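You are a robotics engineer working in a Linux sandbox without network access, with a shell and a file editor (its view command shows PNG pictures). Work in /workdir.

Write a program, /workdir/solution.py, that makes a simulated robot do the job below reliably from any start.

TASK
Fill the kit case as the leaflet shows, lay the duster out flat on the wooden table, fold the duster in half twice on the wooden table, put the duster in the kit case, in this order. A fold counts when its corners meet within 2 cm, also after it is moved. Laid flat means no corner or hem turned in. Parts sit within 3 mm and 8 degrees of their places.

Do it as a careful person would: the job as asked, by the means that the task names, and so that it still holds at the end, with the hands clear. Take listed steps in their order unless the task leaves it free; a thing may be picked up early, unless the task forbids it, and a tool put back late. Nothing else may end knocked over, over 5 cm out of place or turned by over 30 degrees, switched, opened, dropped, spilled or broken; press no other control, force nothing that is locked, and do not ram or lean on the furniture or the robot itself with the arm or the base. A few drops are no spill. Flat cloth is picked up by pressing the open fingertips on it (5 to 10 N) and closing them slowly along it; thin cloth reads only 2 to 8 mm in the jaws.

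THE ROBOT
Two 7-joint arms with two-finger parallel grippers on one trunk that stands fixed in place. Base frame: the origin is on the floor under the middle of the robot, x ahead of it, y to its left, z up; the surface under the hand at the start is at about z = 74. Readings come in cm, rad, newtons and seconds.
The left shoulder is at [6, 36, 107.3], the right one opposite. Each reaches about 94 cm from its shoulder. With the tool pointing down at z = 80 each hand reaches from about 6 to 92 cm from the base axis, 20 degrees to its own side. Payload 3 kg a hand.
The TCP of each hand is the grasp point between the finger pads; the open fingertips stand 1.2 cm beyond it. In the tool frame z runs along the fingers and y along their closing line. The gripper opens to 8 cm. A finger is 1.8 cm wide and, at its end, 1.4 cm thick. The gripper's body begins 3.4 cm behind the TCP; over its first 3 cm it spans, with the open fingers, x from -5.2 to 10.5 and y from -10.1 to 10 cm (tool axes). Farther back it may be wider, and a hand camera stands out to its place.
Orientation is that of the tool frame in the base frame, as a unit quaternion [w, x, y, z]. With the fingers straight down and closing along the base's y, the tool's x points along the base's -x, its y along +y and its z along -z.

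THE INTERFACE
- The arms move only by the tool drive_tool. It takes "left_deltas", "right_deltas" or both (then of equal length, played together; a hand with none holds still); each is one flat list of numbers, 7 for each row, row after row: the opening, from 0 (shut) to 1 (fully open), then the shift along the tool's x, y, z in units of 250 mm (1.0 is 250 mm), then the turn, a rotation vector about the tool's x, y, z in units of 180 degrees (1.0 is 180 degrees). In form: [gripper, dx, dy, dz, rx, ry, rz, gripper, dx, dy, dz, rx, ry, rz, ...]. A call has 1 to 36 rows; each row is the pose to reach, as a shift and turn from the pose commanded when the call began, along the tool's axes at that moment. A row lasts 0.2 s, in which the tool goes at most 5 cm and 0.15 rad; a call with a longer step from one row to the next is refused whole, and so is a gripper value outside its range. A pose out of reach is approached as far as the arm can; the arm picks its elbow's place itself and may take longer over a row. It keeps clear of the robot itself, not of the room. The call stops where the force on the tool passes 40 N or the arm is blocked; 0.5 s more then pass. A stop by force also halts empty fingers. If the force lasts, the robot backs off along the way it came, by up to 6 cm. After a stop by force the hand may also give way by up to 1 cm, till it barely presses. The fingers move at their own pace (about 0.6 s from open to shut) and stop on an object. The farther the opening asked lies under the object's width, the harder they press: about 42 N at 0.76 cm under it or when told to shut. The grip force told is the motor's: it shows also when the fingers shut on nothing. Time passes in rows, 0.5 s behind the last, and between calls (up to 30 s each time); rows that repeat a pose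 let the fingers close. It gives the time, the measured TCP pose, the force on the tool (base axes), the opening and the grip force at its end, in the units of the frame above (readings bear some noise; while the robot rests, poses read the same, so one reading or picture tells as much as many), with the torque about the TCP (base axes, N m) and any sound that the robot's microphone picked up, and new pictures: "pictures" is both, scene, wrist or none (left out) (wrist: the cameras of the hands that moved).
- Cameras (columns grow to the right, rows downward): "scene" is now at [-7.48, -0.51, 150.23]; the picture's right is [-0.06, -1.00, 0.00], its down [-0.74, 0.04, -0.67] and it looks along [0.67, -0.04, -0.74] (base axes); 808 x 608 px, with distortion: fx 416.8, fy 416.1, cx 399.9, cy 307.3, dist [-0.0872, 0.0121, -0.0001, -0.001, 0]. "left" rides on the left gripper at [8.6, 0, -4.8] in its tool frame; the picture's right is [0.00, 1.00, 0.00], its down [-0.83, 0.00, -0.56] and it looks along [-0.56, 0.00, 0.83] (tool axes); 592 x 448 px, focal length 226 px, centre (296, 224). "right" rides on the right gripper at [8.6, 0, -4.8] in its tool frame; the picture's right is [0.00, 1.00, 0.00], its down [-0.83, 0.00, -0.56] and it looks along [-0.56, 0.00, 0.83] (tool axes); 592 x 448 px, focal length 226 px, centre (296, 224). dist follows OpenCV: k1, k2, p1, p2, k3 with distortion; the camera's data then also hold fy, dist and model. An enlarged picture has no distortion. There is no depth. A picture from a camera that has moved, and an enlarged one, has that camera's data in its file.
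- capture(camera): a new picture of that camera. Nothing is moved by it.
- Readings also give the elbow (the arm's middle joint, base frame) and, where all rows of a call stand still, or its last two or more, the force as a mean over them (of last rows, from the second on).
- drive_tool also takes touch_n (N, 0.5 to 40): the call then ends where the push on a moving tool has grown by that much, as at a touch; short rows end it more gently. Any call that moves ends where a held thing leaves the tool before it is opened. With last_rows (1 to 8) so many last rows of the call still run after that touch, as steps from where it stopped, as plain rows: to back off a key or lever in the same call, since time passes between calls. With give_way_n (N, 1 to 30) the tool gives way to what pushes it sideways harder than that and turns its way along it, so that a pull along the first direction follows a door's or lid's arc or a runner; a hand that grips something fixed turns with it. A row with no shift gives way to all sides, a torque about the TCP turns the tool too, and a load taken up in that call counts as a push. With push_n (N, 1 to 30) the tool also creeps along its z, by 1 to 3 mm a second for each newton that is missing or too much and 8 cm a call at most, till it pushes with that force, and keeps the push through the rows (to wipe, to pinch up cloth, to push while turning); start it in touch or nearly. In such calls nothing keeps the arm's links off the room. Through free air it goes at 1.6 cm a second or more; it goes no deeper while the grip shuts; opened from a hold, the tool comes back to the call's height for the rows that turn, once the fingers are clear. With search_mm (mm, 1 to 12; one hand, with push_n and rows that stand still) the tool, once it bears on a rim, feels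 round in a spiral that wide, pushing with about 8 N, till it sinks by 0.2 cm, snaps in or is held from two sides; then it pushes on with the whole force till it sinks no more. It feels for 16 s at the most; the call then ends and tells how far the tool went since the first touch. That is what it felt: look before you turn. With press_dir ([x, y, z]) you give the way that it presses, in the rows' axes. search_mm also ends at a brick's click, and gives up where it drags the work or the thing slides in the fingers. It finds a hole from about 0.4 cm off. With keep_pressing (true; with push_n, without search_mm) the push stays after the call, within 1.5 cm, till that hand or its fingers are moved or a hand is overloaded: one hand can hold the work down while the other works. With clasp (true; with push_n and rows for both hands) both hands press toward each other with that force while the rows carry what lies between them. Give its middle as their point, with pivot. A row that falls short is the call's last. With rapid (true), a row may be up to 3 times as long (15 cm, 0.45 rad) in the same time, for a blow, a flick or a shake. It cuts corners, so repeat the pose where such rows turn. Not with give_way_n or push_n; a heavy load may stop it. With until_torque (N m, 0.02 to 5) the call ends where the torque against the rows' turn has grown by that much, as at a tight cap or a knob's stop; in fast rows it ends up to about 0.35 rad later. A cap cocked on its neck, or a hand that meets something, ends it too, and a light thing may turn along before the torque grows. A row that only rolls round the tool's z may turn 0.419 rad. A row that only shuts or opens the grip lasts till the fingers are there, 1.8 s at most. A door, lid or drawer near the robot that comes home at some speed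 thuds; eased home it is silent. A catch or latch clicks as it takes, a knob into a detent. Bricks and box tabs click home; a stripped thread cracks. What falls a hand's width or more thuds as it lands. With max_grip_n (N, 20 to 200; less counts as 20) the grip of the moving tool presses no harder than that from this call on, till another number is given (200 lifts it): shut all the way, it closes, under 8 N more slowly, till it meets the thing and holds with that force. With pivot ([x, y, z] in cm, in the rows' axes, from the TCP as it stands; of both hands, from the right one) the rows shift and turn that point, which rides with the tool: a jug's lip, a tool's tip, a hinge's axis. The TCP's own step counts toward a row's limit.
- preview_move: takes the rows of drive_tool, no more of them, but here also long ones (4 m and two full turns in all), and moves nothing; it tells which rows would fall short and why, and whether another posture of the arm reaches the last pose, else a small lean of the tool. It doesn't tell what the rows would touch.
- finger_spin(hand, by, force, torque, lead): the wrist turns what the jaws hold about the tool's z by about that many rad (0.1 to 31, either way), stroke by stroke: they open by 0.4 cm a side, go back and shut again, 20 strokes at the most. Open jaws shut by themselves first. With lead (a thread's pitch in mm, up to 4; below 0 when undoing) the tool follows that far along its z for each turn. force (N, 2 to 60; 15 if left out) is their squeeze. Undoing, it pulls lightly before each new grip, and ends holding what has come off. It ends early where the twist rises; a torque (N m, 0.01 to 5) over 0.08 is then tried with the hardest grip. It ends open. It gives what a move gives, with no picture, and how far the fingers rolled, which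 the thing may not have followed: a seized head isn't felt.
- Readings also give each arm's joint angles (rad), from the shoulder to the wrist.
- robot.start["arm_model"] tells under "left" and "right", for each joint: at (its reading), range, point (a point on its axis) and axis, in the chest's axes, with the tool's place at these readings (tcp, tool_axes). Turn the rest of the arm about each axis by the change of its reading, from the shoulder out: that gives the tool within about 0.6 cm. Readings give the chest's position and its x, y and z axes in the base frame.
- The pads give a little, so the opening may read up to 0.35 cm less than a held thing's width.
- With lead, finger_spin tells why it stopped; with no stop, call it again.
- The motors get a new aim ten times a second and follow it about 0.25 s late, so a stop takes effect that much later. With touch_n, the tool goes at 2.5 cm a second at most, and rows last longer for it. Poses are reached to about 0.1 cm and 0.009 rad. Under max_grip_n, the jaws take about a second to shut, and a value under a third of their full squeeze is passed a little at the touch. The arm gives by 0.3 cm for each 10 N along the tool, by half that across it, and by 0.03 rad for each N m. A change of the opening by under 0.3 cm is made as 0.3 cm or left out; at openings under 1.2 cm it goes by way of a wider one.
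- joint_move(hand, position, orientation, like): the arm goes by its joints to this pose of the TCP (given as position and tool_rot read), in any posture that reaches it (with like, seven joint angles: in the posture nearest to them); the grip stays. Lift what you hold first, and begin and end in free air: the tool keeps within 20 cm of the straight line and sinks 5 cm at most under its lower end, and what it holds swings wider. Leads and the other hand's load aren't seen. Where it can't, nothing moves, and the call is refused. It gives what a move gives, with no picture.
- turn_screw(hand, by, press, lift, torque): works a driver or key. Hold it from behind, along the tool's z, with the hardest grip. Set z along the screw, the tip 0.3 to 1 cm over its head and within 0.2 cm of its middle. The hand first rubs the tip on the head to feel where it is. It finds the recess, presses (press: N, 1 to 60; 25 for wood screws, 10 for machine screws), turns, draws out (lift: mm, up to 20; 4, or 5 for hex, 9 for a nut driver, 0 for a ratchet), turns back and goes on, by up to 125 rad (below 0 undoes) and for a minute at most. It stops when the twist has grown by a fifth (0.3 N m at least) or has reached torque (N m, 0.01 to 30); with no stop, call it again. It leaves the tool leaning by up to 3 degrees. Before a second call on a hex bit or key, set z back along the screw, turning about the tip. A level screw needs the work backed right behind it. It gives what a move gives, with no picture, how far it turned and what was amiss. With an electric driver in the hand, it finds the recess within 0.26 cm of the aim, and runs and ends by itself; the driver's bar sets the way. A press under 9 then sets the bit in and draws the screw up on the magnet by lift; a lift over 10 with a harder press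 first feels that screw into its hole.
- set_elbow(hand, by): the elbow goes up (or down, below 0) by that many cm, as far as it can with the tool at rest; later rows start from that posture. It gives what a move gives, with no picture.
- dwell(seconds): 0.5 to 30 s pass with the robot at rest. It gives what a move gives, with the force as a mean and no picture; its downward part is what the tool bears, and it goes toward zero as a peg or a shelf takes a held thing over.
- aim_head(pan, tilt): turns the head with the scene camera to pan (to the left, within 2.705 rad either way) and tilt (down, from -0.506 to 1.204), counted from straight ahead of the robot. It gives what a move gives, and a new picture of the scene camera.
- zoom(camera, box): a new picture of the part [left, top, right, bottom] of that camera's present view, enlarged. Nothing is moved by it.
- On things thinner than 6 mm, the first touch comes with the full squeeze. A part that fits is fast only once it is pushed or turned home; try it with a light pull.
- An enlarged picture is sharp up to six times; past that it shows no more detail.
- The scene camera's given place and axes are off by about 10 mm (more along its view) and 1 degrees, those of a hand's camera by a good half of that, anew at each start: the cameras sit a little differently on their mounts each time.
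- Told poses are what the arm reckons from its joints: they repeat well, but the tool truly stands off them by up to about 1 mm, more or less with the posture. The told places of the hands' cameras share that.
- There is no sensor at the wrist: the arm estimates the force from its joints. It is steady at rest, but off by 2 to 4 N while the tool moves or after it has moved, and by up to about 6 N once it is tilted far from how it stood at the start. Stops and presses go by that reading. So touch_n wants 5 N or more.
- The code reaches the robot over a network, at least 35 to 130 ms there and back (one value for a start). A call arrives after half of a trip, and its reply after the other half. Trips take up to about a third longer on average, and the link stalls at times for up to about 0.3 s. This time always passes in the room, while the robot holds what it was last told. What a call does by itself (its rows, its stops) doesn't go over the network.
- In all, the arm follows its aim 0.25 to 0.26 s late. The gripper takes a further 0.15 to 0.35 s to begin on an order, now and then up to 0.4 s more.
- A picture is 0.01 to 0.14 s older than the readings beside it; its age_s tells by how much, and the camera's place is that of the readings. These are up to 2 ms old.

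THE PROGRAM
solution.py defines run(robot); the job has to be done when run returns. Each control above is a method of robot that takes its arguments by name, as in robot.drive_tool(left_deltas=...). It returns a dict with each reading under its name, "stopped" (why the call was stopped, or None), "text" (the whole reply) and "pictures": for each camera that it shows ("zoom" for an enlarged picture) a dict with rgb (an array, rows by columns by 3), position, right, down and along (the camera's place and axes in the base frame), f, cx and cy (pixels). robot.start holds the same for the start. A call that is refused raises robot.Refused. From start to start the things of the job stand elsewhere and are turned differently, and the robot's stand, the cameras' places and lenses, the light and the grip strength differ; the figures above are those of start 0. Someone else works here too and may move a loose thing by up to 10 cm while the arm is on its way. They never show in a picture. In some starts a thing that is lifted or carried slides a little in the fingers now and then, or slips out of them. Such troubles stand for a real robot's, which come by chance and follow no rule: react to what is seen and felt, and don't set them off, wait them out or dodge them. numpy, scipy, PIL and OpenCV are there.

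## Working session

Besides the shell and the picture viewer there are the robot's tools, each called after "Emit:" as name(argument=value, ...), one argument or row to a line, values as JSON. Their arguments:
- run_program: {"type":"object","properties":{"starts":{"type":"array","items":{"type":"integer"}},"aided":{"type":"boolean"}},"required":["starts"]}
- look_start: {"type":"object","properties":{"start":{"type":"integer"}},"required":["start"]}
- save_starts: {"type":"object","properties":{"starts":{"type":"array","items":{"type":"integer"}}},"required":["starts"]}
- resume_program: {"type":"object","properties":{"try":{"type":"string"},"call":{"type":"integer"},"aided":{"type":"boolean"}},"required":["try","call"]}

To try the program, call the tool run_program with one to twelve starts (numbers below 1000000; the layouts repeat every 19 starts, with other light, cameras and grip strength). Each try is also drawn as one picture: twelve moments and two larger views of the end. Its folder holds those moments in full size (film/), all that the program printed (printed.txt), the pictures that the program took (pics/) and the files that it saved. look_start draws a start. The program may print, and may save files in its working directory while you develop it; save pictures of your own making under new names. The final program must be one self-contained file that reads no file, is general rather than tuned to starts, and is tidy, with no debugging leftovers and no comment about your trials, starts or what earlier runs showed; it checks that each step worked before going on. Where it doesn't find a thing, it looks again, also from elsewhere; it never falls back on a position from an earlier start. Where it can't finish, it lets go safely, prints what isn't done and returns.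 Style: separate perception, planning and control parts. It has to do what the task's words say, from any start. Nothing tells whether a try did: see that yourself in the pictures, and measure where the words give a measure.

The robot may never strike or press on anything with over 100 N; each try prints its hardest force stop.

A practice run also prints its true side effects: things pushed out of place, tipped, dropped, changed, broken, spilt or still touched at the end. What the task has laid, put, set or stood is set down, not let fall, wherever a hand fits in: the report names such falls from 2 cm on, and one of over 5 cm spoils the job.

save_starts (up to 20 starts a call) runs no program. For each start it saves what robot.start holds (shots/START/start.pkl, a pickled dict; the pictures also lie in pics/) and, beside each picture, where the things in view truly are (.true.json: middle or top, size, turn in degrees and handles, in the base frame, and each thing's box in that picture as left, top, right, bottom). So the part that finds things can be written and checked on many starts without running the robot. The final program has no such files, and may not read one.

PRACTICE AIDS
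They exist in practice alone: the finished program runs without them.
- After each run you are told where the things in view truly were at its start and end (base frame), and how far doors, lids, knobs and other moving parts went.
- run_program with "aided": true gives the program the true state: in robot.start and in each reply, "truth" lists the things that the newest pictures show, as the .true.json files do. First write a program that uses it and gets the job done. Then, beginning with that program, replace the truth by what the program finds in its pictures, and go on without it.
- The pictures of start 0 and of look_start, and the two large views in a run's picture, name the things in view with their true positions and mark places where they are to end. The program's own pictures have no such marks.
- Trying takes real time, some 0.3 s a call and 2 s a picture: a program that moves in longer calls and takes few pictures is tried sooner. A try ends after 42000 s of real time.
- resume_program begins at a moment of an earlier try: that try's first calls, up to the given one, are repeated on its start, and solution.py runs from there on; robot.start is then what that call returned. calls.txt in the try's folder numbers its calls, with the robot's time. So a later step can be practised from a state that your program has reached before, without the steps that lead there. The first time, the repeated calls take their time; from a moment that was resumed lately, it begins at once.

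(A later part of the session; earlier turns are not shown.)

Emit:
run_program(
  starts=[190,191,192,193,195,197,198,199,202,203,205,207],
  aided=true,
)

```text
start 190: the program ran to its end; ended at 1114 s after 627 calls; force stops 0; side effects: none; picture: runs/077_start190/film.png
truly, at the start (base frame, cm): contact fluid bottle middle [50.6, -56.9, 78.3], turned -3.0 degrees; swab tube middle [69.2, -50.6, 78.3], turned 2.0 degrees; polish tin middle [42.2, -56.0, 76.8], turned 97.0 degrees; dust brush middle [64.5, -53.1, 77.8], turned -86.0 degrees; cleaning cartridge middle [83.7, -44.5, 77.3], turned -151.0 degrees; duster middle [63.3, 26.4, 76.1], its own corners [[58.1, 19.7, 74.2], [51.3, 28.1, 74.8], [67.1, 22.5, 79.4], [64.8, 20.5, 74.1]], 21% lying open; wooden table top [70.0, -6.5, 74.0], turned 90.0 degrees; kit case top [50.7, -34.0, 74.4], turned 90.0 degrees; kit case middle [55.0, -34.0, 76.0], turned -90.0 degrees
truly, at the end (base frame, cm): contact fluid bottle middle [66.2, -26.5, 79.7], turned 147.0 degrees; swab tube middle [66.1, -30.6, 79.7], turned -173.0 degrees; polish tin middle [66.0, -35.0, 78.2], turned 153.0 degrees; dust brush middle [65.9, -39.3, 79.2], turned 55.0 degrees; cleaning cartridge middle [65.9, -43.1, 78.7], turned 179.0 degrees; duster middle [63.4, 9.0, 75.2], its own corners [[72.1, -8.3, 75.0], [71.5, 19.8, 74.1], [73.4, 18.8, 74.1], [48.6, 1.2, 75.0]], 42% lying open; wooden table top [70.0, -6.5, 74.0], turned 90.0 degrees; kit case top [50.5, -34.4, 74.4], turned 89.0 degrees; leaflet middle [87.5, -15.6, 87.3], turned -93.0 degrees; kit case middle [54.8, -34.5, 76.0], turned -91.0 degrees
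Not done: folding the duster and putting it in the case (time).

start 191: the program ran to its end; ended at 375 s after 257 calls; force stops 0; side effects: none; picture: runs/077_start191/film.png
truly, at the start (base frame, cm): contact fluid bottle middle [61.5, -61.2, 78.3], turned -57.0 degrees; swab tube middle [52.5, -67.8, 78.3], turned -130.0 degrees; polish tin middle [45.0, -66.7, 76.8], turned 165.0 degrees; dust brush middle [52.0, -62.2, 77.8], turned -112.0 degrees; cleaning cartridge middle [63.4, -66.7, 77.3], turned -12.0 degrees; duster middle [62.5, 19.4, 76.2], its own corners [[62.4, 13.8, 74.1], [51.6, 16.0, 74.1], [65.2, 17.0, 79.5], [71.6, 14.5, 74.1]], 21% lying open; wooden table top [70.0, -16.5, 74.0], turned 90.0 degrees; kit case top [50.7, -44.0, 74.4], turned 90.0 degrees; kit case middle [55.0, -44.0, 76.0], turned -90.0 degrees; leaflet middle [85.7, -35.5, 87.3], turned -83.0 degrees
truly, at the end (base frame, cm): contact fluid bottle middle [66.0, -36.0, 79.7], turned 2.0 degrees; swab tube middle [66.0, -40.0, 79.7], turned 48.0 degrees; polish tin middle [66.1, -44.5, 78.2], turned -16.0 degrees; dust brush middle [66.0, -48.6, 79.2], turned 34.0 degrees; cleaning cartridge middle [54.3, -66.9, 74.8], turned -100.0 degrees; duster middle [62.5, 19.4, 76.2], its own corners [[62.4, 13.8, 74.1], [51.6, 16.0, 74.1], [65.2, 17.0, 79.5], [71.6, 14.5, 74.1]], 21% lying open; wooden table top [70.0, -16.5, 74.0], turned 90.0 degrees; kit case top [50.5, -44.1, 74.4], turned 90.0 degrees; kit case middle [54.8, -44.1, 76.0], turned -90.0 degrees; grey supply plug middle [56.0, 50.9, 74.6], turned -180.0 degrees
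Not done: filling the kit case, folding the duster and putting it in the case (the cartridge is not in its socket).

start 192: the program ran to its end; ended at 1110 s after 641 calls; force stops 5, the hardest at 59 N; side effects: none; picture: runs/077_start192/film.png
truly, at the start (base frame, cm): contact fluid bottle middle [45.0, -57.0, 78.3], turned -132.0 degrees; swab tube middle [70.4, -60.9, 78.3], turned -67.0 degrees; polish tin middle [76.8, -51.9, 76.8], turned -117.0 degrees; dust brush middle [58.1, -61.4, 77.8], turned -55.0 degrees; cleaning cartridge middle [45.8, -64.0, 77.3], turned -150.0 degrees; duster middle [53.9, 13.9, 76.3], its own corners [[52.9, 7.3, 74.1], [42.3, 11.8, 74.1], [56.3, 11.0, 80.0], [65.8, 10.7, 74.1]], 21% lying open; wooden table top [65.0, -11.5, 74.0], turned 90.0 degrees; kit case top [45.7, -39.0, 74.4], turned 90.0 degrees; leaflet middle [78.6, -15.1, 87.3], turned -84.0 degrees; kit case middle [50.0, -39.0, 76.0], turned -90.0 degrees
truly, at the end (base frame, cm): contact fluid bottle middle [61.3, -30.9, 79.7], turned -72.0 degrees; swab tube middle [61.3, -35.1, 79.7], turned 112.0 degrees; polish tin middle [61.3, -39.4, 78.2], turned -57.0 degrees; dust brush middle [61.2, -43.7, 79.2], turned 96.0 degrees; cleaning cartridge middle [61.2, -47.5, 78.7], turned 1.0 degrees; duster middle [47.4, -2.6, 74.4], its own corners [[65.0, -17.1, 74.3], [63.0, 13.1, 74.2], [29.6, 13.0, 74.1], [35.4, -18.3, 75.3]], 89% lying open; wooden table top [65.0, -11.5, 74.0], turned 90.0 degrees; kit case top [45.7, -39.0, 74.4], turned 89.0 degrees; leaflet middle [78.6, -15.1, 87.3], turned -84.0 degrees; kit case middle [50.0, -39.0, 76.0], turned -91.0 degrees
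Not done: folding the duster and putting it in the case (time).

start 193: the program ran to its end; ended at 1112 s after 679 calls; force stops 0; side effects: none; picture: runs/077_start193/film.png
truly, at the start (base frame, cm): contact fluid bottle middle [63.5, -51.5, 78.3], turned -150.0 degrees; swab tube middle [58.4, -43.5, 78.3], turned -45.0 degrees; polish tin middle [91.9, -31.8, 76.8], turned -74.0 degrees; dust brush middle [57.1, -49.9, 77.8], turned -62.0 degrees; cleaning cartridge middle [48.5, -53.0, 77.3], turned 149.0 degrees; duster middle [61.0, 26.1, 76.1], its own corners [[58.7, 19.7, 74.1], [49.6, 27.2, 74.1], [65.3, 23.2, 79.4], [67.6, 18.2, 74.1]], 22% lying open; wooden table top [75.0, -1.5, 74.0], turned 90.0 degrees; kit case top [55.7, -29.0, 74.4], turned 90.0 degrees; kit case middle [60.0, -29.0, 76.0], turned -90.0 degrees
truly, at the end (base frame, cm): contact fluid bottle middle [71.3, -20.7, 79.7], turned -60.0 degrees; swab tube middle [71.3, -24.9, 79.7], turned -15.0 degrees; polish tin middle [71.3, -29.3, 78.2], turned -14.0 degrees; dust brush middle [71.3, -33.4, 79.2], turned 118.0 degrees; cleaning cartridge middle [71.4, -37.4, 78.8], turned -1.0 degrees; duster middle [51.4, 34.0, 75.9], its own corners [[51.6, 25.1, 74.8], [42.2, 33.0, 74.9], [46.4, 28.7, 74.1], [48.0, 28.9, 74.1]], 15% lying open; wooden table top [75.0, -1.5, 74.0], turned 90.0 degrees; kit case top [55.8, -29.0, 74.4], turned 90.0 degrees; grey supply plug middle [61.0, 65.9, 74.6], turned -180.0 degrees; grey supply plug middle [71.0, 63.9, 74.6], turned -180.0 degrees
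Not done: folding the duster and putting it in the case (time).

start 195: the program ran to its end; ended at 1117 s after 584 calls; force stops 1, the hardest at 62 N; side effects: none; picture: runs/077_start195/film.png
truly, at the start (base frame, cm): contact fluid bottle middle [42.9, -75.0, 78.3], turned 29.0 degrees; swab tube middle [37.5, -67.2, 78.3], turned -101.0 degrees; polish tin middle [79.7, -67.6, 76.8], turned -94.0 degrees; dust brush middle [48.9, -69.4, 77.8], turned -101.0 degrees; cleaning cartridge middle [69.4, -71.5, 77.3], turned -70.0 degrees; duster middle [59.5, 15.6, 76.4], its own corners [[56.2, 10.4, 74.1], [48.2, 18.0, 74.1], [62.5, 12.9, 80.1], [63.0, 8.5, 74.1]], 20% lying open; wooden table top [65.0, -21.5, 74.0], turned 90.0 degrees; kit case top [45.7, -49.0, 74.4], turned 90.0 degrees; kit case middle [50.0, -49.0, 76.0], turned -90.0 degrees
truly, at the end (base frame, cm): contact fluid bottle middle [61.2, -40.9, 79.7], turned 149.0 degrees; swab tube middle [61.3, -45.1, 79.7], turned 50.0 degrees; polish tin middle [61.2, -49.3, 78.2], turned 56.0 degrees; dust brush middle [61.2, -53.6, 79.2], turned 79.0 degrees; cleaning cartridge middle [61.4, -57.6, 78.7], turned -180.0 degrees; duster middle [52.6, 3.1, 74.4], its own corners [[68.6, -12.2, 76.2], [66.9, 19.7, 75.4], [35.5, 18.3, 74.1], [44.9, -12.0, 74.1]], 86% lying open; wooden table top [65.0, -21.5, 74.0], turned 90.0 degrees; kit case top [45.8, -49.1, 74.4], turned 90.0 degrees; grey supply plug middle [61.0, 43.9, 74.6], turned -180.0 degrees; leaflet middle [82.2, -36.5, 87.3], turned -73.0 degrees; grey supply plug middle [51.0, 45.9, 74.6], turned -180.0 degrees; power unit middle [85.5, 50.0, 77.3], turned -90.0 degrees; white phono plug middle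 [56.0, 55.0, 74.6], turned -180.0 degrees; yellow phono plug middle [66.0, 58.0, 74.6], turned -180.0 degrees
Not done: folding the duster and putting it in the case (time).

start 197: the program ran to its end; ended at 1079 s after 646 calls; force stops 0; side effects: none; picture: runs/077_start197/film.png
truly, at the start (base frame, cm): contact fluid bottle middle [87.7, -38.9, 78.3], turned 146.0 degrees; swab tube middle [84.2, -49.3, 78.3], turned 1.0 degrees; polish tin middle [84.4, -56.4, 76.8], turned 124.0 degrees; dust brush middle [65.5, -50.2, 77.8], turned -85.0 degrees; cleaning cartridge middle [68.4, -58.9, 77.3], turned -150.0 degrees; duster middle [76.7, 29.6, 76.1], its own corners [[73.7, 25.3, 74.1], [65.6, 32.1, 74.1], [76.0, 27.0, 79.3], [83.0, 17.9, 74.1]], 24% lying open; wooden table top [80.0, -6.5, 74.0], turned 90.0 degrees; kit case top [60.7, -34.0, 74.4], turned 90.0 degrees; kit case middle [65.0, -34.0, 76.0], turned -90.0 degrees
truly, at the end (base frame, cm): contact fluid bottle middle [76.5, -26.2, 79.7], turned 145.0 degrees; swab tube middle [76.5, -30.2, 79.7], turned 119.0 degrees; polish tin middle [76.4, -34.6, 78.2], turned -87.0 degrees; dust brush middle [76.2, -38.8, 79.2], turned -55.0 degrees; cleaning cartridge middle [76.2, -42.8, 78.7], turned 0.0 degrees; duster middle [60.2, -32.7, 75.2], its own corners [[52.0, -25.7, 75.7], [54.8, -24.4, 74.5], [54.4, -26.4, 74.5], [52.4, -25.5, 77.1]], 25% lying open; wooden table top [80.0, -6.5, 74.0], turned 90.0 degrees; kit case top [60.8, -34.0, 74.4], turned 89.0 degrees; kit case middle [65.1, -34.1, 76.0], turned -91.0 degrees

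start 198: the program ran to its end; ended at 1136 s after 639 calls; force stops 0; side effects: none; picture: runs/077_start198/film.png
truly, at the start (base frame, cm): contact fluid bottle middle [61.4, -52.0, 78.3], turned 59.0 degrees; swab tube middle [69.1, -49.1, 78.3], turned -98.0 degrees; polish tin middle [75.4, -35.1, 76.8], turned -173.0 degrees; dust brush middle [47.6, -47.9, 77.8], turned -123.0 degrees; cleaning cartridge middle [37.8, -46.7, 77.3], turned -95.0 degrees; duster middle [61.7, 25.6, 76.2], its own corners [[57.2, 21.5, 74.1], [50.9, 31.9, 74.1], [62.4, 22.9, 78.6], [67.3, 16.1, 74.1]], 23% lying open; wooden table top [65.0, -1.5, 74.0], turned 90.0 degrees; kit case top [45.7, -29.0, 74.4], turned 90.0 degrees; kit case middle [50.0, -29.0, 76.0], turned -90.0 degrees; leaflet middle [82.7, -3.2, 87.3], turned -85.0 degrees
truly, at the end (base frame, cm): contact fluid bottle middle [61.1, -20.9, 79.7], turned 90.0 degrees; swab tube middle [61.2, -24.9, 79.7], turned 83.0 degrees; polish tin middle [61.3, -29.2, 78.2], turned -143.0 degrees; dust brush middle [61.2, -33.5, 79.2], turned 28.0 degrees; cleaning cartridge middle [61.3, -37.4, 78.7], turned 0.0 degrees; duster middle [40.4, 13.6, 75.0], its own corners [[42.3, 31.8, 74.1], [48.3, 11.1, 75.8], [43.8, -4.1, 74.1], [49.8, 11.4, 74.1]], 29% lying open; wooden table top [65.0, -1.5, 74.0], turned 90.0 degrees; kit case top [45.7, -29.0, 74.4], turned 90.0 degrees; kit case middle [50.0, -29.0, 76.0], turned -90.0 degrees; leaflet middle [82.7, -3.2, 87.3], turned -85.0 degrees
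Not done: folding the duster and putting it in the case (time).

start 199: the program ran to its end; ended at 717 s after 434 calls; force stops 0; side effects: none; picture: runs/077_start199/film.png
truly, at the start (base frame, cm): contact fluid bottle middle [84.0, -58.7, 78.3], turned 156.0 degrees; swab tube middle [80.0, -47.0, 78.3], turned -41.0 degrees; polish tin middle [80.8, -40.2, 76.8], turned -7.0 degrees; dust brush middle [71.0, -48.4, 77.8], turned -66.0 degrees; cleaning cartridge middle [54.0, -55.4, 77.3], turned 122.0 degrees; duster middle [62.0, 27.8, 76.2], its own corners [[60.0, 21.7, 74.1], [50.9, 27.5, 74.5], [62.5, 25.3, 80.5], [67.3, 19.5, 74.1]], 22% lying open; wooden table top [75.0, -6.5, 74.0], turned 90.0 degrees; kit case top [55.7, -34.0, 74.4], turned 90.0 degrees; kit case middle [60.0, -34.0, 76.0], turned -90.0 degrees
truly, at the end (base frame, cm): contact fluid bottle middle [71.0, -25.6, 79.7], turned -143.0 degrees; swab tube middle [71.0, -29.7, 79.7], turned 21.0 degrees; polish tin middle [71.2, -34.1, 78.2], turned 23.0 degrees; dust brush middle [71.2, -38.3, 79.2], turned -65.0 degrees; cleaning cartridge middle [71.3, -42.2, 78.7], turned -179.0 degrees; duster middle [55.2, -33.3, 74.9], its own corners [[47.5, -25.3, 74.5], [48.2, -24.7, 74.5], [48.4, -24.9, 75.0], [48.1, -25.6, 75.7]], 26% lying open; wooden table top [75.0, -6.5, 74.0], turned 90.0 degrees; kit case top [55.6, -34.0, 74.4], turned 91.0 degrees; kit case middle [59.9, -33.9, 76.0], turned -89.0 degrees

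start 202: the program ran to its end; ended at 1121 s after 618 calls; force stops 1, the hardest at 52 N; side effects: none; picture: runs/077_start202/film.png
truly, at the start (base frame, cm): contact fluid bottle middle [55.8, -57.5, 78.3], turned -1.0 degrees; swab tube middle [45.2, -54.2, 78.3], turned 139.0 degrees; polish tin middle [76.1, -45.5, 76.8], turned -103.0 degrees; dust brush middle [50.9, -59.1, 77.8], turned -118.0 degrees; cleaning cartridge middle [63.1, -54.4, 77.3], turned 39.0 degrees; duster middle [54.5, 15.4, 76.2], its own corners [[50.3, 10.3, 74.1], [43.9, 20.7, 74.1], [56.3, 12.1, 78.9], [61.0, 3.2, 74.1]], 23% lying open; wooden table top [65.0, -11.5, 74.0], turned 90.0 degrees; kit case top [45.7, -39.0, 74.4], turned 90.0 degrees; leaflet middle [79.1, -12.0, 87.3], turned -87.0 degrees; kit case middle [50.0, -39.0, 76.0], turned -90.0 degrees
truly, at the end (base frame, cm): contact fluid bottle middle [61.2, -30.9, 79.7], turned 28.0 degrees; swab tube middle [61.0, -35.0, 79.7], turned 167.0 degrees; polish tin middle [61.0, -39.4, 78.2], turned -44.0 degrees; dust brush middle [60.9, -43.6, 79.2], turned 61.0 degrees; cleaning cartridge middle [61.0, -47.6, 78.7], turned -1.0 degrees; duster middle [47.7, 3.2, 74.4], its own corners [[32.4, -13.6, 74.5], [32.2, 19.4, 75.1], [63.6, 19.5, 74.1], [62.2, -9.9, 74.5]], 90% lying open; wooden table top [65.0, -11.5, 74.0], turned 90.0 degrees; kit case top [45.5, -38.9, 74.4], turned 89.0 degrees; leaflet middle [79.1, -12.0, 87.3], turned -87.0 degrees; kit case middle [49.8, -38.9, 76.0], turned -91.0 degrees; grey supply plug middle [61.0, 53.9, 74.6], turned -180.0 degrees; grey supply plug middle [51.0, 55.9, 74.6], turned -180.0 degrees
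Not done: folding the duster and putting it in the case (time).

start 203: the program ran to its end; ended at 1001 s after 548 calls; force stops 0; side effects: none; picture: runs/077_start203/film.png
truly, at the start (base frame, cm): contact fluid bottle middle [56.4, -69.9, 78.3], turned -35.0 degrees; swab tube middle [41.7, -74.0, 78.3], turned 39.0 degrees; polish tin middle [66.4, -69.8, 76.8], turned 5.0 degrees; dust brush middle [45.2, -65.8, 77.8], turned -61.0 degrees; cleaning cartridge middle [70.7, -58.3, 77.3], turned -166.0 degrees; duster middle [56.8, 15.5, 76.3], its own corners [[53.4, 10.6, 74.1], [46.2, 12.2, 74.1], [60.5, 14.7, 79.9], [65.8, 11.9, 74.1]], 20% lying open; wooden table top [65.0, -21.5, 74.0], turned 90.0 degrees; kit case top [45.7, -49.0, 74.4], turned 90.0 degrees; kit case middle [50.0, -49.0, 76.0], turned -90.0 degrees; leaflet middle [82.1, -24.4, 87.3], turned -88.0 degrees
truly, at the end (base frame, cm): contact fluid bottle middle [61.2, -41.2, 79.7], turned 84.0 degrees; swab tube middle [61.1, -45.2, 79.7], turned -140.0 degrees; polish tin middle [61.0, -49.6, 78.2], turned 154.0 degrees; dust brush middle [61.0, -53.8, 79.2], turned -30.0 degrees; cleaning cartridge middle [61.0, -57.8, 78.7], turned 179.0 degrees; duster middle [44.2, -48.0, 74.9], its own corners [[37.0, -40.5, 76.1], [35.8, -40.4, 74.5], [36.7, -40.9, 75.1], [37.1, -39.9, 75.0]], 26% lying open; wooden table top [65.0, -21.5, 74.0], turned 90.0 degrees; kit case top [45.5, -49.1, 74.4], turned 89.0 degrees; grey supply plug middle [51.0, 45.9, 74.6], turned -180.0 degrees; kit case middle [49.8, -49.1, 76.0], turned -91.0 degrees; red phono plug middle [46.0, 59.0, 74.6], turned -180.0 degrees

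start 205: the program ran to its end; ended at 1109 s after 672 calls; force stops 1, the hardest at 40 N; side effects: none; picture: runs/077_start205/film.png
truly, at the start (base frame, cm): contact fluid bottle middle [69.9, -41.8, 78.3], turned 125.0 degrees; swab tube middle [64.2, -39.6, 78.3], turned 54.0 degrees; polish tin middle [51.5, -57.0, 76.8], turned -15.0 degrees; dust brush middle [43.1, -51.0, 77.8], turned -65.0 degrees; cleaning cartridge middle [33.4, -51.1, 77.3], turned -24.0 degrees; duster middle [54.4, 27.2, 76.1], its own corners [[51.0, 23.1, 74.1], [42.4, 29.6, 74.1], [59.0, 24.9, 78.6], [62.6, 19.3, 74.1]], 23% lying open; wooden table top [60.0, -6.5, 74.0], turned 90.0 degrees; kit case top [40.7, -34.0, 74.4], turned 90.0 degrees; kit case middle [45.0, -34.0, 76.0], turned -90.0 degrees; leaflet middle [75.6, -5.7, 87.3], turned -80.0 degrees
truly, at the end (base frame, cm): contact fluid bottle middle [56.3, -25.7, 79.7], turned 96.0 degrees; swab tube middle [56.2, -29.9, 79.7], turned 60.0 degrees; polish tin middle [56.3, -34.3, 78.2], turned 165.0 degrees; dust brush middle [56.3, -38.5, 79.2], turned -34.0 degrees; cleaning cartridge middle [56.4, -42.4, 78.7], turned -179.0 degrees; duster middle [36.9, -2.5, 74.9], its own corners [[33.5, -14.2, 74.1], [37.9, -13.2, 74.1], [34.7, 15.1, 75.6], [34.1, 13.8, 74.2]], 39% lying open; wooden table top [60.0, -6.5, 74.0], turned 90.0 degrees; kit case top [40.7, -34.0, 74.4], turned 90.0 degrees; kit case middle [45.0, -34.0, 76.0], turned -90.0 degrees; leaflet middle [75.6, -5.7, 87.3], turned -80.0 degrees
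Not done: folding the duster and putting it in the case (time).

start 207: the program ran to its end; ended at 1149 s after 668 calls; force stops 1, the hardest at 55 N; side effects: none; picture: runs/077_start207/film.png
truly, at the start (base frame, cm): contact fluid bottle middle [73.6, -58.9, 78.3], turned -154.0 degrees; swab tube middle [33.0, -59.4, 78.3], turned 47.0 degrees; polish tin middle [33.5, -68.2, 76.8], turned 140.0 degrees; dust brush middle [49.1, -58.5, 77.8], turned -70.0 degrees; cleaning cartridge middle [65.1, -61.2, 77.3], turned -3.0 degrees; duster middle [48.2, 10.9, 76.3], its own corners [[45.2, 5.5, 74.1], [37.6, 14.9, 74.1], [50.2, 7.6, 79.2], [53.1, 1.0, 74.5]], 20% lying open; wooden table top [60.0, -16.5, 74.0], turned 90.0 degrees; kit case top [40.7, -44.0, 74.4], turned 90.0 degrees; kit case middle [45.0, -44.0, 76.0], turned -90.0 degrees; leaflet middle [78.8, -23.6, 87.3], turned -99.0 degrees
truly, at the end (base frame, cm): contact fluid bottle middle [56.7, -36.4, 79.7], turned -125.0 degrees; swab tube middle [56.7, -40.5, 79.7], turned 76.0 degrees; polish tin middle [56.7, -44.8, 78.2], turned -40.0 degrees; dust brush middle [56.6, -49.1, 79.2], turned -70.0 degrees; cleaning cartridge middle [56.7, -53.0, 78.7], turned 0.0 degrees; duster middle [41.3, -3.9, 74.9], its own corners [[59.3, 5.6, 74.1], [45.7, -16.4, 74.9], [41.1, -14.6, 74.9], [37.2, 12.6, 74.3]], 52% lying open; wooden table top [60.0, -16.5, 74.0], turned 90.0 degrees; kit case top [41.2, -44.6, 74.4], turned 90.0 degrees; kit case middle [45.5, -44.6, 76.0], turned -90.0 degrees; grey supply plug middle [46.0, 50.9, 74.6], turned -180.0 degrees; grey supply plug middle [56.0, 48.9, 74.6], turned -180.0 degrees
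Not done: folding the duster and putting it in the case (time).
```

```bash
cd /workdir; python3 dev/seq.py 077 -v; grep -h "^REL\|^AIM\|^SCOOP\|^FOLDED\|^PINCH fold2" runs/077_start{197,199,203}/log.txt | cut -c1-150
```

```text
190: i TAKEFAIL i TAKEFAIL TAKEFAIL iii 219@386 D398 [19]t493 [28]a890 [-5]a868 [-3]t907 [4]a911 [-95*]a971 s1053 s1085/0.7 F554{0.5} F558{0.6} sc0.29 F557{0.6} sc0.29 558@864 [-13]a501 [-2]a493 [4]t490 D424 [14]t441 [39]
191: iiii INSFAIL
192: iiiii 223@288 D360 [-22]t351 [-63*~4]a575 [-50]t795 f792 [-84*~2]a945 [-75~4]a1023 s1099/1.8 s1107/1.7 f1106/1.6 [95*]a968 s1097/1.3 s1106/1.3 f1099/1.3 [-98*~2]a854 [4~2]a918 s997 s990 [85*]a1086/1.4 s1110/1.4 s1112/1.4 f1069/1.5 [-92*~2]
193: iiiii 222@301 D348 [-6]t408 [24~2]a830 [-1]t902 [-83~4]a986 s1009 s1010 [-85*~4]a780 [5]t956 s1035 s1048 [2~2]a962 s1012 s1036 [-89~4]a976 s1011 s1016 [-90~4]a1066/0.9 s1109/0.6 F560{1.3} F560{1.2} sc0.26 G286{1.8} G284{2.1} G279{1.9} G265{2.0} 266@1082
195: iiiii 199@294 D400 [-1]t388 [14]a518 [22]t746 f749 [91*]a866 [0]a802 [-1]a749 [1]a736 D337 [-6]t749 [-5]a1046 s1101/0.4 F563{1.9} 562@865 [-5]a494 [2]a456 [3]a406 D304 [6]t363 [-26]
197: iiiii 252@286 D365 [-8]t390 [1]t489 [41]a658 [-45]t1023 s1091/1.2 s1100/1.2 f1000 [-84]a901 f882 [-79*]a705 [11]t1046 s1095/1.1 s1104/1.2 f1003 [-81]a1050 s1074/0.8 F572{3.5} F573{3.5} sc0.27 G293{3.6} G292{3.4} sc0.36 G287{3.3} G284{3.6} G276{3.4} sc0.4 T275{3.7} TRUE@1079
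198: iiiii 243@286 D427 [6]t515 [36~2]a634 [-30]t980 s1083/0.5 F552{0.8} F550{0.9} sc0.24 G264{6.4} G267{6.6} G263{6.9} sc0.55 T270{7.5} FALSE@674 277@682 D166 D286 [17]t255 D245 [-6]t464 [-35~2]a757 [2~2]a655 [0~2]a642 [-5~2]a646 D291 [2]
199: iiiii 225@298 D398 [8]t284 D380 [0]t518 [3]a1022 s1087/0.5 F555{0.9} F558{1.2} sc0.27 G281{1.1} G282{1.3} G280{1.3} sc0.45 T276{1.5} TRUE@716
202: iiiii 234@271 D520 [-20]t621 [-43~4]a705 [120*]a448 D366 [-17]t857 [-12~4]a847 s992 s999 [93*]a971 s1043 s1045 [86]a1007 s1074/1.5 s1078/1.5 [-83*~4]CF a200 D211 D375 [10]t368 [-37~4]a363 [43]t544 f547 [-35~4]
203: iiiii 222@263 D307 [-28]t360 [-16]a401 f390 [50]t456 [-1]t496 [6]t544 [-39~2]a537 [-43]a677 [50]t754 [-42~2]a745 [100*]a1031 s1097/0.6 F555{1.7} F554{2.4} sc0.25 G274{1.5} G278{2.0} sc0.42 T276{2.0} TRUE@1000
205: i INSFAIL iiii 240@453 D544 [9]t416 f416 [-34~2]a802 f768 [101*]a921 f894 [90*]a1003 s1083/0.7 s1091/0.5 F557{0.4} F560{0.4} F557{0.5} F555{0.5} F554{0.5} F553{0.5} 554@924 [-22~2]a540 [-4]a474 [2]a508 D385 [1]
207: iiiii 222@288 D438 [17]t454 [-6]t546 [-40]a923 [86]a1061/0.9 s1099/0.4 F547{1.5} F537{1.3} F541{1.4} NOSCOOP NOSCOOP NOSCOOP F542{1.4} NOSCOOP NOSCOOP NOSCOOP 541@602 f535 [-20]t550 [-3]t512 [-2]t437 D371 [19]t291 D353 [-10]t490 [42]a685 [6]a680 [-6]a684 [-7]a685 D396 [0]
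REL flat [81.9 21.9 75.4] [[-32.4, -0.4, -1.3], [-31.8, -34.0, -1.0], [1.6, -31.8, -1.3]] max 46.6 top 75.4 [8.0, 8.0] call 489
REL carried [44.9 16.9 74.7] [[-0.8, 0.5, 3.4], [-2.3, -31.9, 1.4], [-1.5, -32.4, 1.8]] max 32.9 top 92.8 [0.26, 0.26] call 497
REL carried [49.  17.1 74.1] [[3.1, 1.2, 0.0], [1.2, -32.1, 0.6], [1.8, -33.2, 0.4]] max 34.4 top 76.1 [0.26, 0.24] call 499
FOLDED fold2 [16.1 33.  17.8 34.2] 572 slant 0.5 [[49.8, 18.2], [51.0, -16.0]]
REL look [49.8 17.2 74.1] [[3.2, 1.3, 0.0], [0.7, -32.1, 0.6], [1.2, -33.2, 0.4]] max 34.6 top 75.8 [8.0, 7.96] call 505
FOLDED fold2 [16.1 33.4 17.6 33.9] 573 slant -10.8 [[48.0, 18.1], [42.5, -15.4]]
REL look [47.8 17.3 74.1] [[3.4, 0.7, 0.0], [-5.7, -31.5, 0.0], [-5.4, -32.7, -0.3]] max 34.5 top 75.7 [8.0, 7.96] call 518
SCOOP fold2 True left 0.27
REL scooped [47.8 17.2 74.1] [[3.3, 0.7, 0.0], [-4.7, -30.7, 3.6], [-4.1, -31.4, 3.9]] max 33.2 top 78.0 [0.27, 7.96] call 529
PINCH fold2 0.0 {'right': 0.54} [(5.0, 9.0, [169, -16, 0], 44, 0.806)]
REL carried [49.2 16.5 74.1] [[3.4, 0.3, 0.0], [-3.7, -14.9, 16.3], [-2.9, -15.2, 17.0]] max 23.9 top 91.1 [0.26, 0.53] call 539
REL top [49.2 16.4 74.1] [[3.4, 0.4, 0.0], [-3.7, -14.8, 16.3], [-2.8, -15.1, 16.9]] max 23.8 top 91.0 [0.26, 0.53] call 540
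AIM True [47.98 18.11] [65.22 14.47] -> [50.19 16.66] [66.19 12.06]
REL carried [49.3 16.7 74.1] [[3.5, 0.4, 0.0], [0.1, -1.7, 3.6], [1.1, -1.4, 4.2]] max 5.4 top 78.3 [0.26, 0.54] call 544
FOLDED stow [16.7 16.6 18.2 16.7] 293 slant -16.5 [[49.6, 17.6], [45.0, 1.6]]
REL look [49.1 16.8 74.1] [[3.6, 0.4, 0.0], [0.3, 0.7, 0.1], [0.7, 0.9, 0.4]] max 3.6 top 76.5 [8.0, 8.0] call 561
FOLDED stow [16.8 16.8 17.7 16.9] 292 slant -0.4 [[42.8, 10.6], [42.3, -6.3]]
REL look [42.8  9.7 72.8] [[2.7, 1.5, 1.3], [-0.4, 0.8, 0.7], [-0.1, 1.1, 1.1]] max 3.4 top 76.4 [8.0, 8.0] call 575
SCOOP stow True right 0.36
REL scooped [43.1  8.8 77.9] [[2.3, 2.0, -1.9], [0.1, 0.7, 0.8], [0.4, 1.0, 1.1]] max 3.7 top 79.0 [8.0, 0.36] call 586
FOLDED stow [16.8 16.8 17.3 16.8] 287 slant -2.7 [[43.1, 11.2], [41.6, -5.6]]
REL look [43.3 10.2 72.1] [[2.1, 1.6, 2.0], [-0.7, 0.9, 0.9], [-0.7, 1.1, 1.3]] max 3.3 top 76.4 [8.0, 7.96] call 592
FOLDED stow [16.9 16.9 16.8 16.8] 284 slant -0.9 [[42.9, 10.7], [41.5, -6.1]]
REL look [44.3  9.5 70.9] [[0.4, 1.8, 3.1], [-2.0, 1.0, 1.5], [-2.1, 1.2, 1.9]] max 3.6 top 76.4 [8.0, 7.96] call 607
FOLDED stow [16.6 16.8 16.3 16.9] 276 slant -0.3 [[42.8, 10.6], [41.5, -6.3]]
REL look [44.3  9.4 70.8] [[-0.1, 1.8, 2.9], [-2.3, 0.9, 1.1], [-2.5, 1.1, 1.5]] max 3.4 top 76.4 [8.0, 7.96] call 621
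SCOOP stow True right 0.4
REL scooped [44.5  7.8 75.7] [[-0.3, 2.4, 0.3], [-2.9, 1.7, 2.7], [-2.8, 1.6, 3.4]] max 4.7 top 79.1 [8.0, 0.4] call 631
REL carried [ 67.1 -40.3 101. ] [[-0.2, 1.9, 1.1], [-0.8, -0.2, 4.3], [-0.4, -0.4, 4.6]] max 4.6 top 105.6 [8.0, 0.39] call 634
REL carried [ 56.1 -28.8  75.7] [[-0.6, 2.0, 0.6], [-1.6, 0.4, 4.1], [-1.3, 0.4, 4.5]] max 4.7 top 80.2 [8.0, 0.4] call 636
FOLDED stowed [17.4 16.4 15.7 16.5] 275 slant 2.4 [[52.0, -25.0], [51.8, -41.5]]
REL look [ 54.4 -26.4  74.5] [[0.4, 2.0, 0.0], [-2.4, 0.7, 1.2], [-2.0, 0.9, 2.6]] max 3.7 top 77.2 [8.0, 8.0] call 645
REL flat [78.4 21.2 74.1] [[-33.8, 0.5, 0.0], [-32.9, -33.2, 0.4], [0.1, -32.5, 0.6]] max 47.3 top 75.0 [7.98, 7.98] call 308
REL carried [37.4 17.8 76. ] [[-0.4, 0.6, 0.3], [0.3, -33.0, 0.3], [1.3, -33.2, 0.5]] max 33.8 top 92.9 [0.3, 0.3] call 316
REL carried [45.4 18.  74.1] [[0.2, 0.5, 0.0], [0.2, -33.2, 0.8], [0.3, -33.6, 0.0]] max 34.1 top 76.0 [0.3, 0.3] call 318
FOLDED fold2 [16.5 32.9 16.5 33.6] 555 slant -0.3 [[46.0, 18.1], [45.8, -15.5]]
REL look [46.  17.9 74.1] [[0.2, 0.6, 0.0], [0.2, -33.1, 0.8], [0.2, -33.5, 0.0]] max 34.1 top 74.9 [8.01, 7.98] call 324
FOLDED fold2 [16.5 33.5 16.5 33.4] 558 slant -11.4 [[44.4, 17.5], [37.8, -15.2]]
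REL look [44.2 17.3 74.1] [[0.2, 0.6, 0.0], [-6.3, -32.3, 0.5], [-6.2, -32.6, -0.7]] max 33.8 top 74.9 [7.98, 8.01] call 337
SCOOP fold2 True left 0.27
REL scooped [44.1 17.2 74.1] [[0.2, 0.5, 0.0], [-4.7, -31.7, 3.9], [-4.6, -31.8, 3.9]] max 32.9 top 78.0 [0.27, 8.01] call 348
PINCH fold2 0.0 {'right': 0.69} [(5.0, 9.0, [169, -16, 0], 39, 0.735)]
REL carried [45.8 16.4 74.1] [[0.4, 0.4, 0.0], [-3.1, -15.3, 16.8], [-2.9, -15.4, 17.0]] max 23.4 top 91.1 [0.27, 0.69] call 357
REL top [45.8 16.4 74.1] [[0.4, 0.4, 0.0], [-3.1, -15.3, 16.8], [-2.9, -15.4, 17.0]] max 23.4 top 91.1 [0.27, 0.69] call 358
AIM True [44.39 17.54] [60.52 14.34] -> [46.16 16.59] [61.83 10.96]
REL carried [46.  16.6 74.1] [[0.4, 0.5, 0.0], [0.9, -1.5, 3.8], [1.1, -1.5, 4.0]] max 4.5 top 78.1 [0.27, 0.69] call 362
FOLDED stow [16.6 16.7 16.7 16.6] 281 slant -20.2 [[46.2, 17.0], [40.4, 1.5]]
REL look [46.  16.8 74.1] [[0.4, 0.4, 0.0], [0.3, 0.4, 0.7], [0.4, 0.3, 1.0]] max 1.1 top 76.1 [7.98, 8.01] call 380
FOLDED stow [16.6 16.7 16.7 16.7] 282 slant -2.4 [[38.1, 11.5], [37.3, -5.2]]
REL look [38.2 11.1 73.4] [[0.2, 0.6, 0.2], [-0.1, 0.6, 0.9], [-0.2, 0.2, 1.3]] max 1.3 top 76.1 [7.98, 8.01] call 394
FOLDED stow [16.6 16.6 16.6 16.7] 280 slant -0.3 [[37.7, 10.7], [37.4, -6.0]]
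REL look [37.8 10.4 73.1] [[0.1, 0.6, 0.3], [-0.2, 0.5, 0.9], [-0.3, 0.1, 1.3]] max 1.3 top 76.1 [7.98, 8.01] call 408
SCOOP stow True right 0.45
REL scooped [38.5  9.2 78.1] [[0.3, 0.5, 0.5], [0.3, 0.6, 0.7], [0.1, 0.0, 1.0]] max 1.0 top 79.1 [7.98, 0.45] call 419
REL carried [ 62.3 -40.  103.9] [[0.5, 0.5, 0.4], [0.6, 0.4, 0.6], [0.9, -0.4, 0.5]] max 1.1 top 104.5 [7.98, 0.45] call 422
REL carried [ 50.3 -28.3  78.7] [[0.4, 0.5, 0.3], [0.5, 0.5, 0.5], [0.8, -0.3, 0.7]] max 1.1 top 79.4 [7.98, 0.45] call 424
FOLDED stowed [16.8 15.8 16.9 16.6] 276 slant -3.8 [[47.9, -24.8], [46.7, -41.3]]
REL look [ 47.5 -25.3  74.5] [[0.7, 0.6, 0.0], [0.9, 0.4, 0.5], [0.6, -0.3, 1.2]] max 1.5 top 76.6 [7.98, 8.01] call 433
REL flat [67.4 16.8 74.1] [[-33.2, -0.1, 0.0], [-32.8, -32.8, 1.2], [-0.1, -33.4, 0.1]] max 47.0 top 75.3 [7.94, 8.0] call 431
REL carried [28.8 14.1 76.1] [[-1.2, -0.4, 0.3], [-3.1, -32.7, 1.0], [-1.3, -33.6, 0.2]] max 33.6 top 93.1 [0.29, 0.29] call 439
REL carried [35.3 14.5 74.1] [[0.3, -0.4, 0.2], [0.6, -32.9, 1.5], [0.0, -33.8, 0.2]] max 33.8 top 76.2 [0.27, 0.29] call 441
FOLDED fold2 [16.3 33.2 16.5 33.5] 555 slant -0.0 [[36.0, 14.4], [36.1, -19.0]]
REL look [36.2 14.5 74.1] [[0.3, -0.3, 0.2], [0.5, -32.9, 1.5], [-0.1, -33.8, 0.2]] max 33.8 top 75.6 [8.0, 8.0] call 447
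FOLDED fold2 [16.4 33.7 16.4 33.3] 554 slant -17.0 [[37.2, 13.0], [27.5, -18.8]]
REL look [37.4 13.1 74.1] [[0.2, -0.4, 0.2], [-9.3, -31.4, 1.2], [-9.8, -32.1, -1.0]] max 33.6 top 75.3 [7.96, 7.98] call 460
SCOOP fold2 True left 0.25
REL scooped [37.2 12.9 74.1] [[0.2, -0.4, 0.2], [-7.7, -31.3, 3.8], [-8.0, -31.3, 4.0]] max 32.6 top 78.1 [0.25, 7.98] call 471
PINCH fold2 0.0 {'right': 0.27} [(5.0, 9.0, [163, -16, 0], 27, 0.571)]
REL carried [38.4 11.  74.1] [[0.1, -0.4, 0.2], [-4.5, -14.2, 16.7], [-4.8, -14.2, 17.0]] max 22.7 top 91.1 [0.25, 0.27] call 480
REL top [38.4 11.  74.1] [[0.1, -0.4, 0.2], [-4.5, -14.2, 16.7], [-4.7, -14.2, 17.0]] max 22.6 top 91.1 [0.25, 0.27] call 481
AIM True [37.24 12.97] [53.02  8.38] -> [38.28 10.77] [54.01  5.32]
REL carried [38.2 11.1 74.1] [[0.2, -0.5, 0.2], [0.9, -1.7, 3.7], [0.7, -1.6, 4.1]] max 4.5 top 78.2 [0.25, 0.27] call 485
FOLDED stow [17.  14.7 16.6 17.5] 274 slant -17.1 [[38.5, 12.8], [33.4, -3.9]]
REL look [38.1 11.1 74.1] [[0.1, -0.5, 0.2], [0.7, 0.7, 0.0], [0.5, 0.7, 1.0]] max 1.5 top 77.3 [7.98, 8.0] call 504
FOLDED stow [17.3 14.8 16.8 17.4] 278 slant -0.4 [[27.4, 6.8], [27.1, -10.6]]
REL look [28.   5.2 72.7] [[0.1, -0.4, 0.4], [0.1, 0.9, 0.6], [-0.3, 0.9, 1.8]] max 2.0 top 77.4 [7.98, 8.0] call 519
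SCOOP stow True right 0.42
REL scooped [27.9  4.1 77. ] [[0.1, 0.0, 0.0], [0.2, 1.4, 1.0], [0.3, 1.1, 1.3]] max 1.7 top 78.3 [7.98, 0.42] call 530
REL carried [ 51.  -56.  102.7] [[0.2, 0.0, 0.0], [0.7, 1.1, 1.2], [1.0, 0.7, 1.2]] max 1.8 top 103.9 [7.98, 0.42] call 533
REL carried [ 39.7 -44.3  77.6] [[0.2, 0.1, 0.0], [0.4, 1.3, 1.1], [0.8, 1.0, 1.2]] max 1.8 top 78.8 [7.98, 0.42] call 536
FOLDED stowed [17.1 15.8 16.  17. ] 276 slant 1.9 [[35.8, -39.7], [36.4, -56.7]]
REL look [ 35.8 -40.4  74.5] [[0.9, -0.5, 0.6], [1.3, 0.5, 0.5], [1.2, -0.1, 1.6]] max 2.0 top 77.9 [7.98, 8.0] call 547
```

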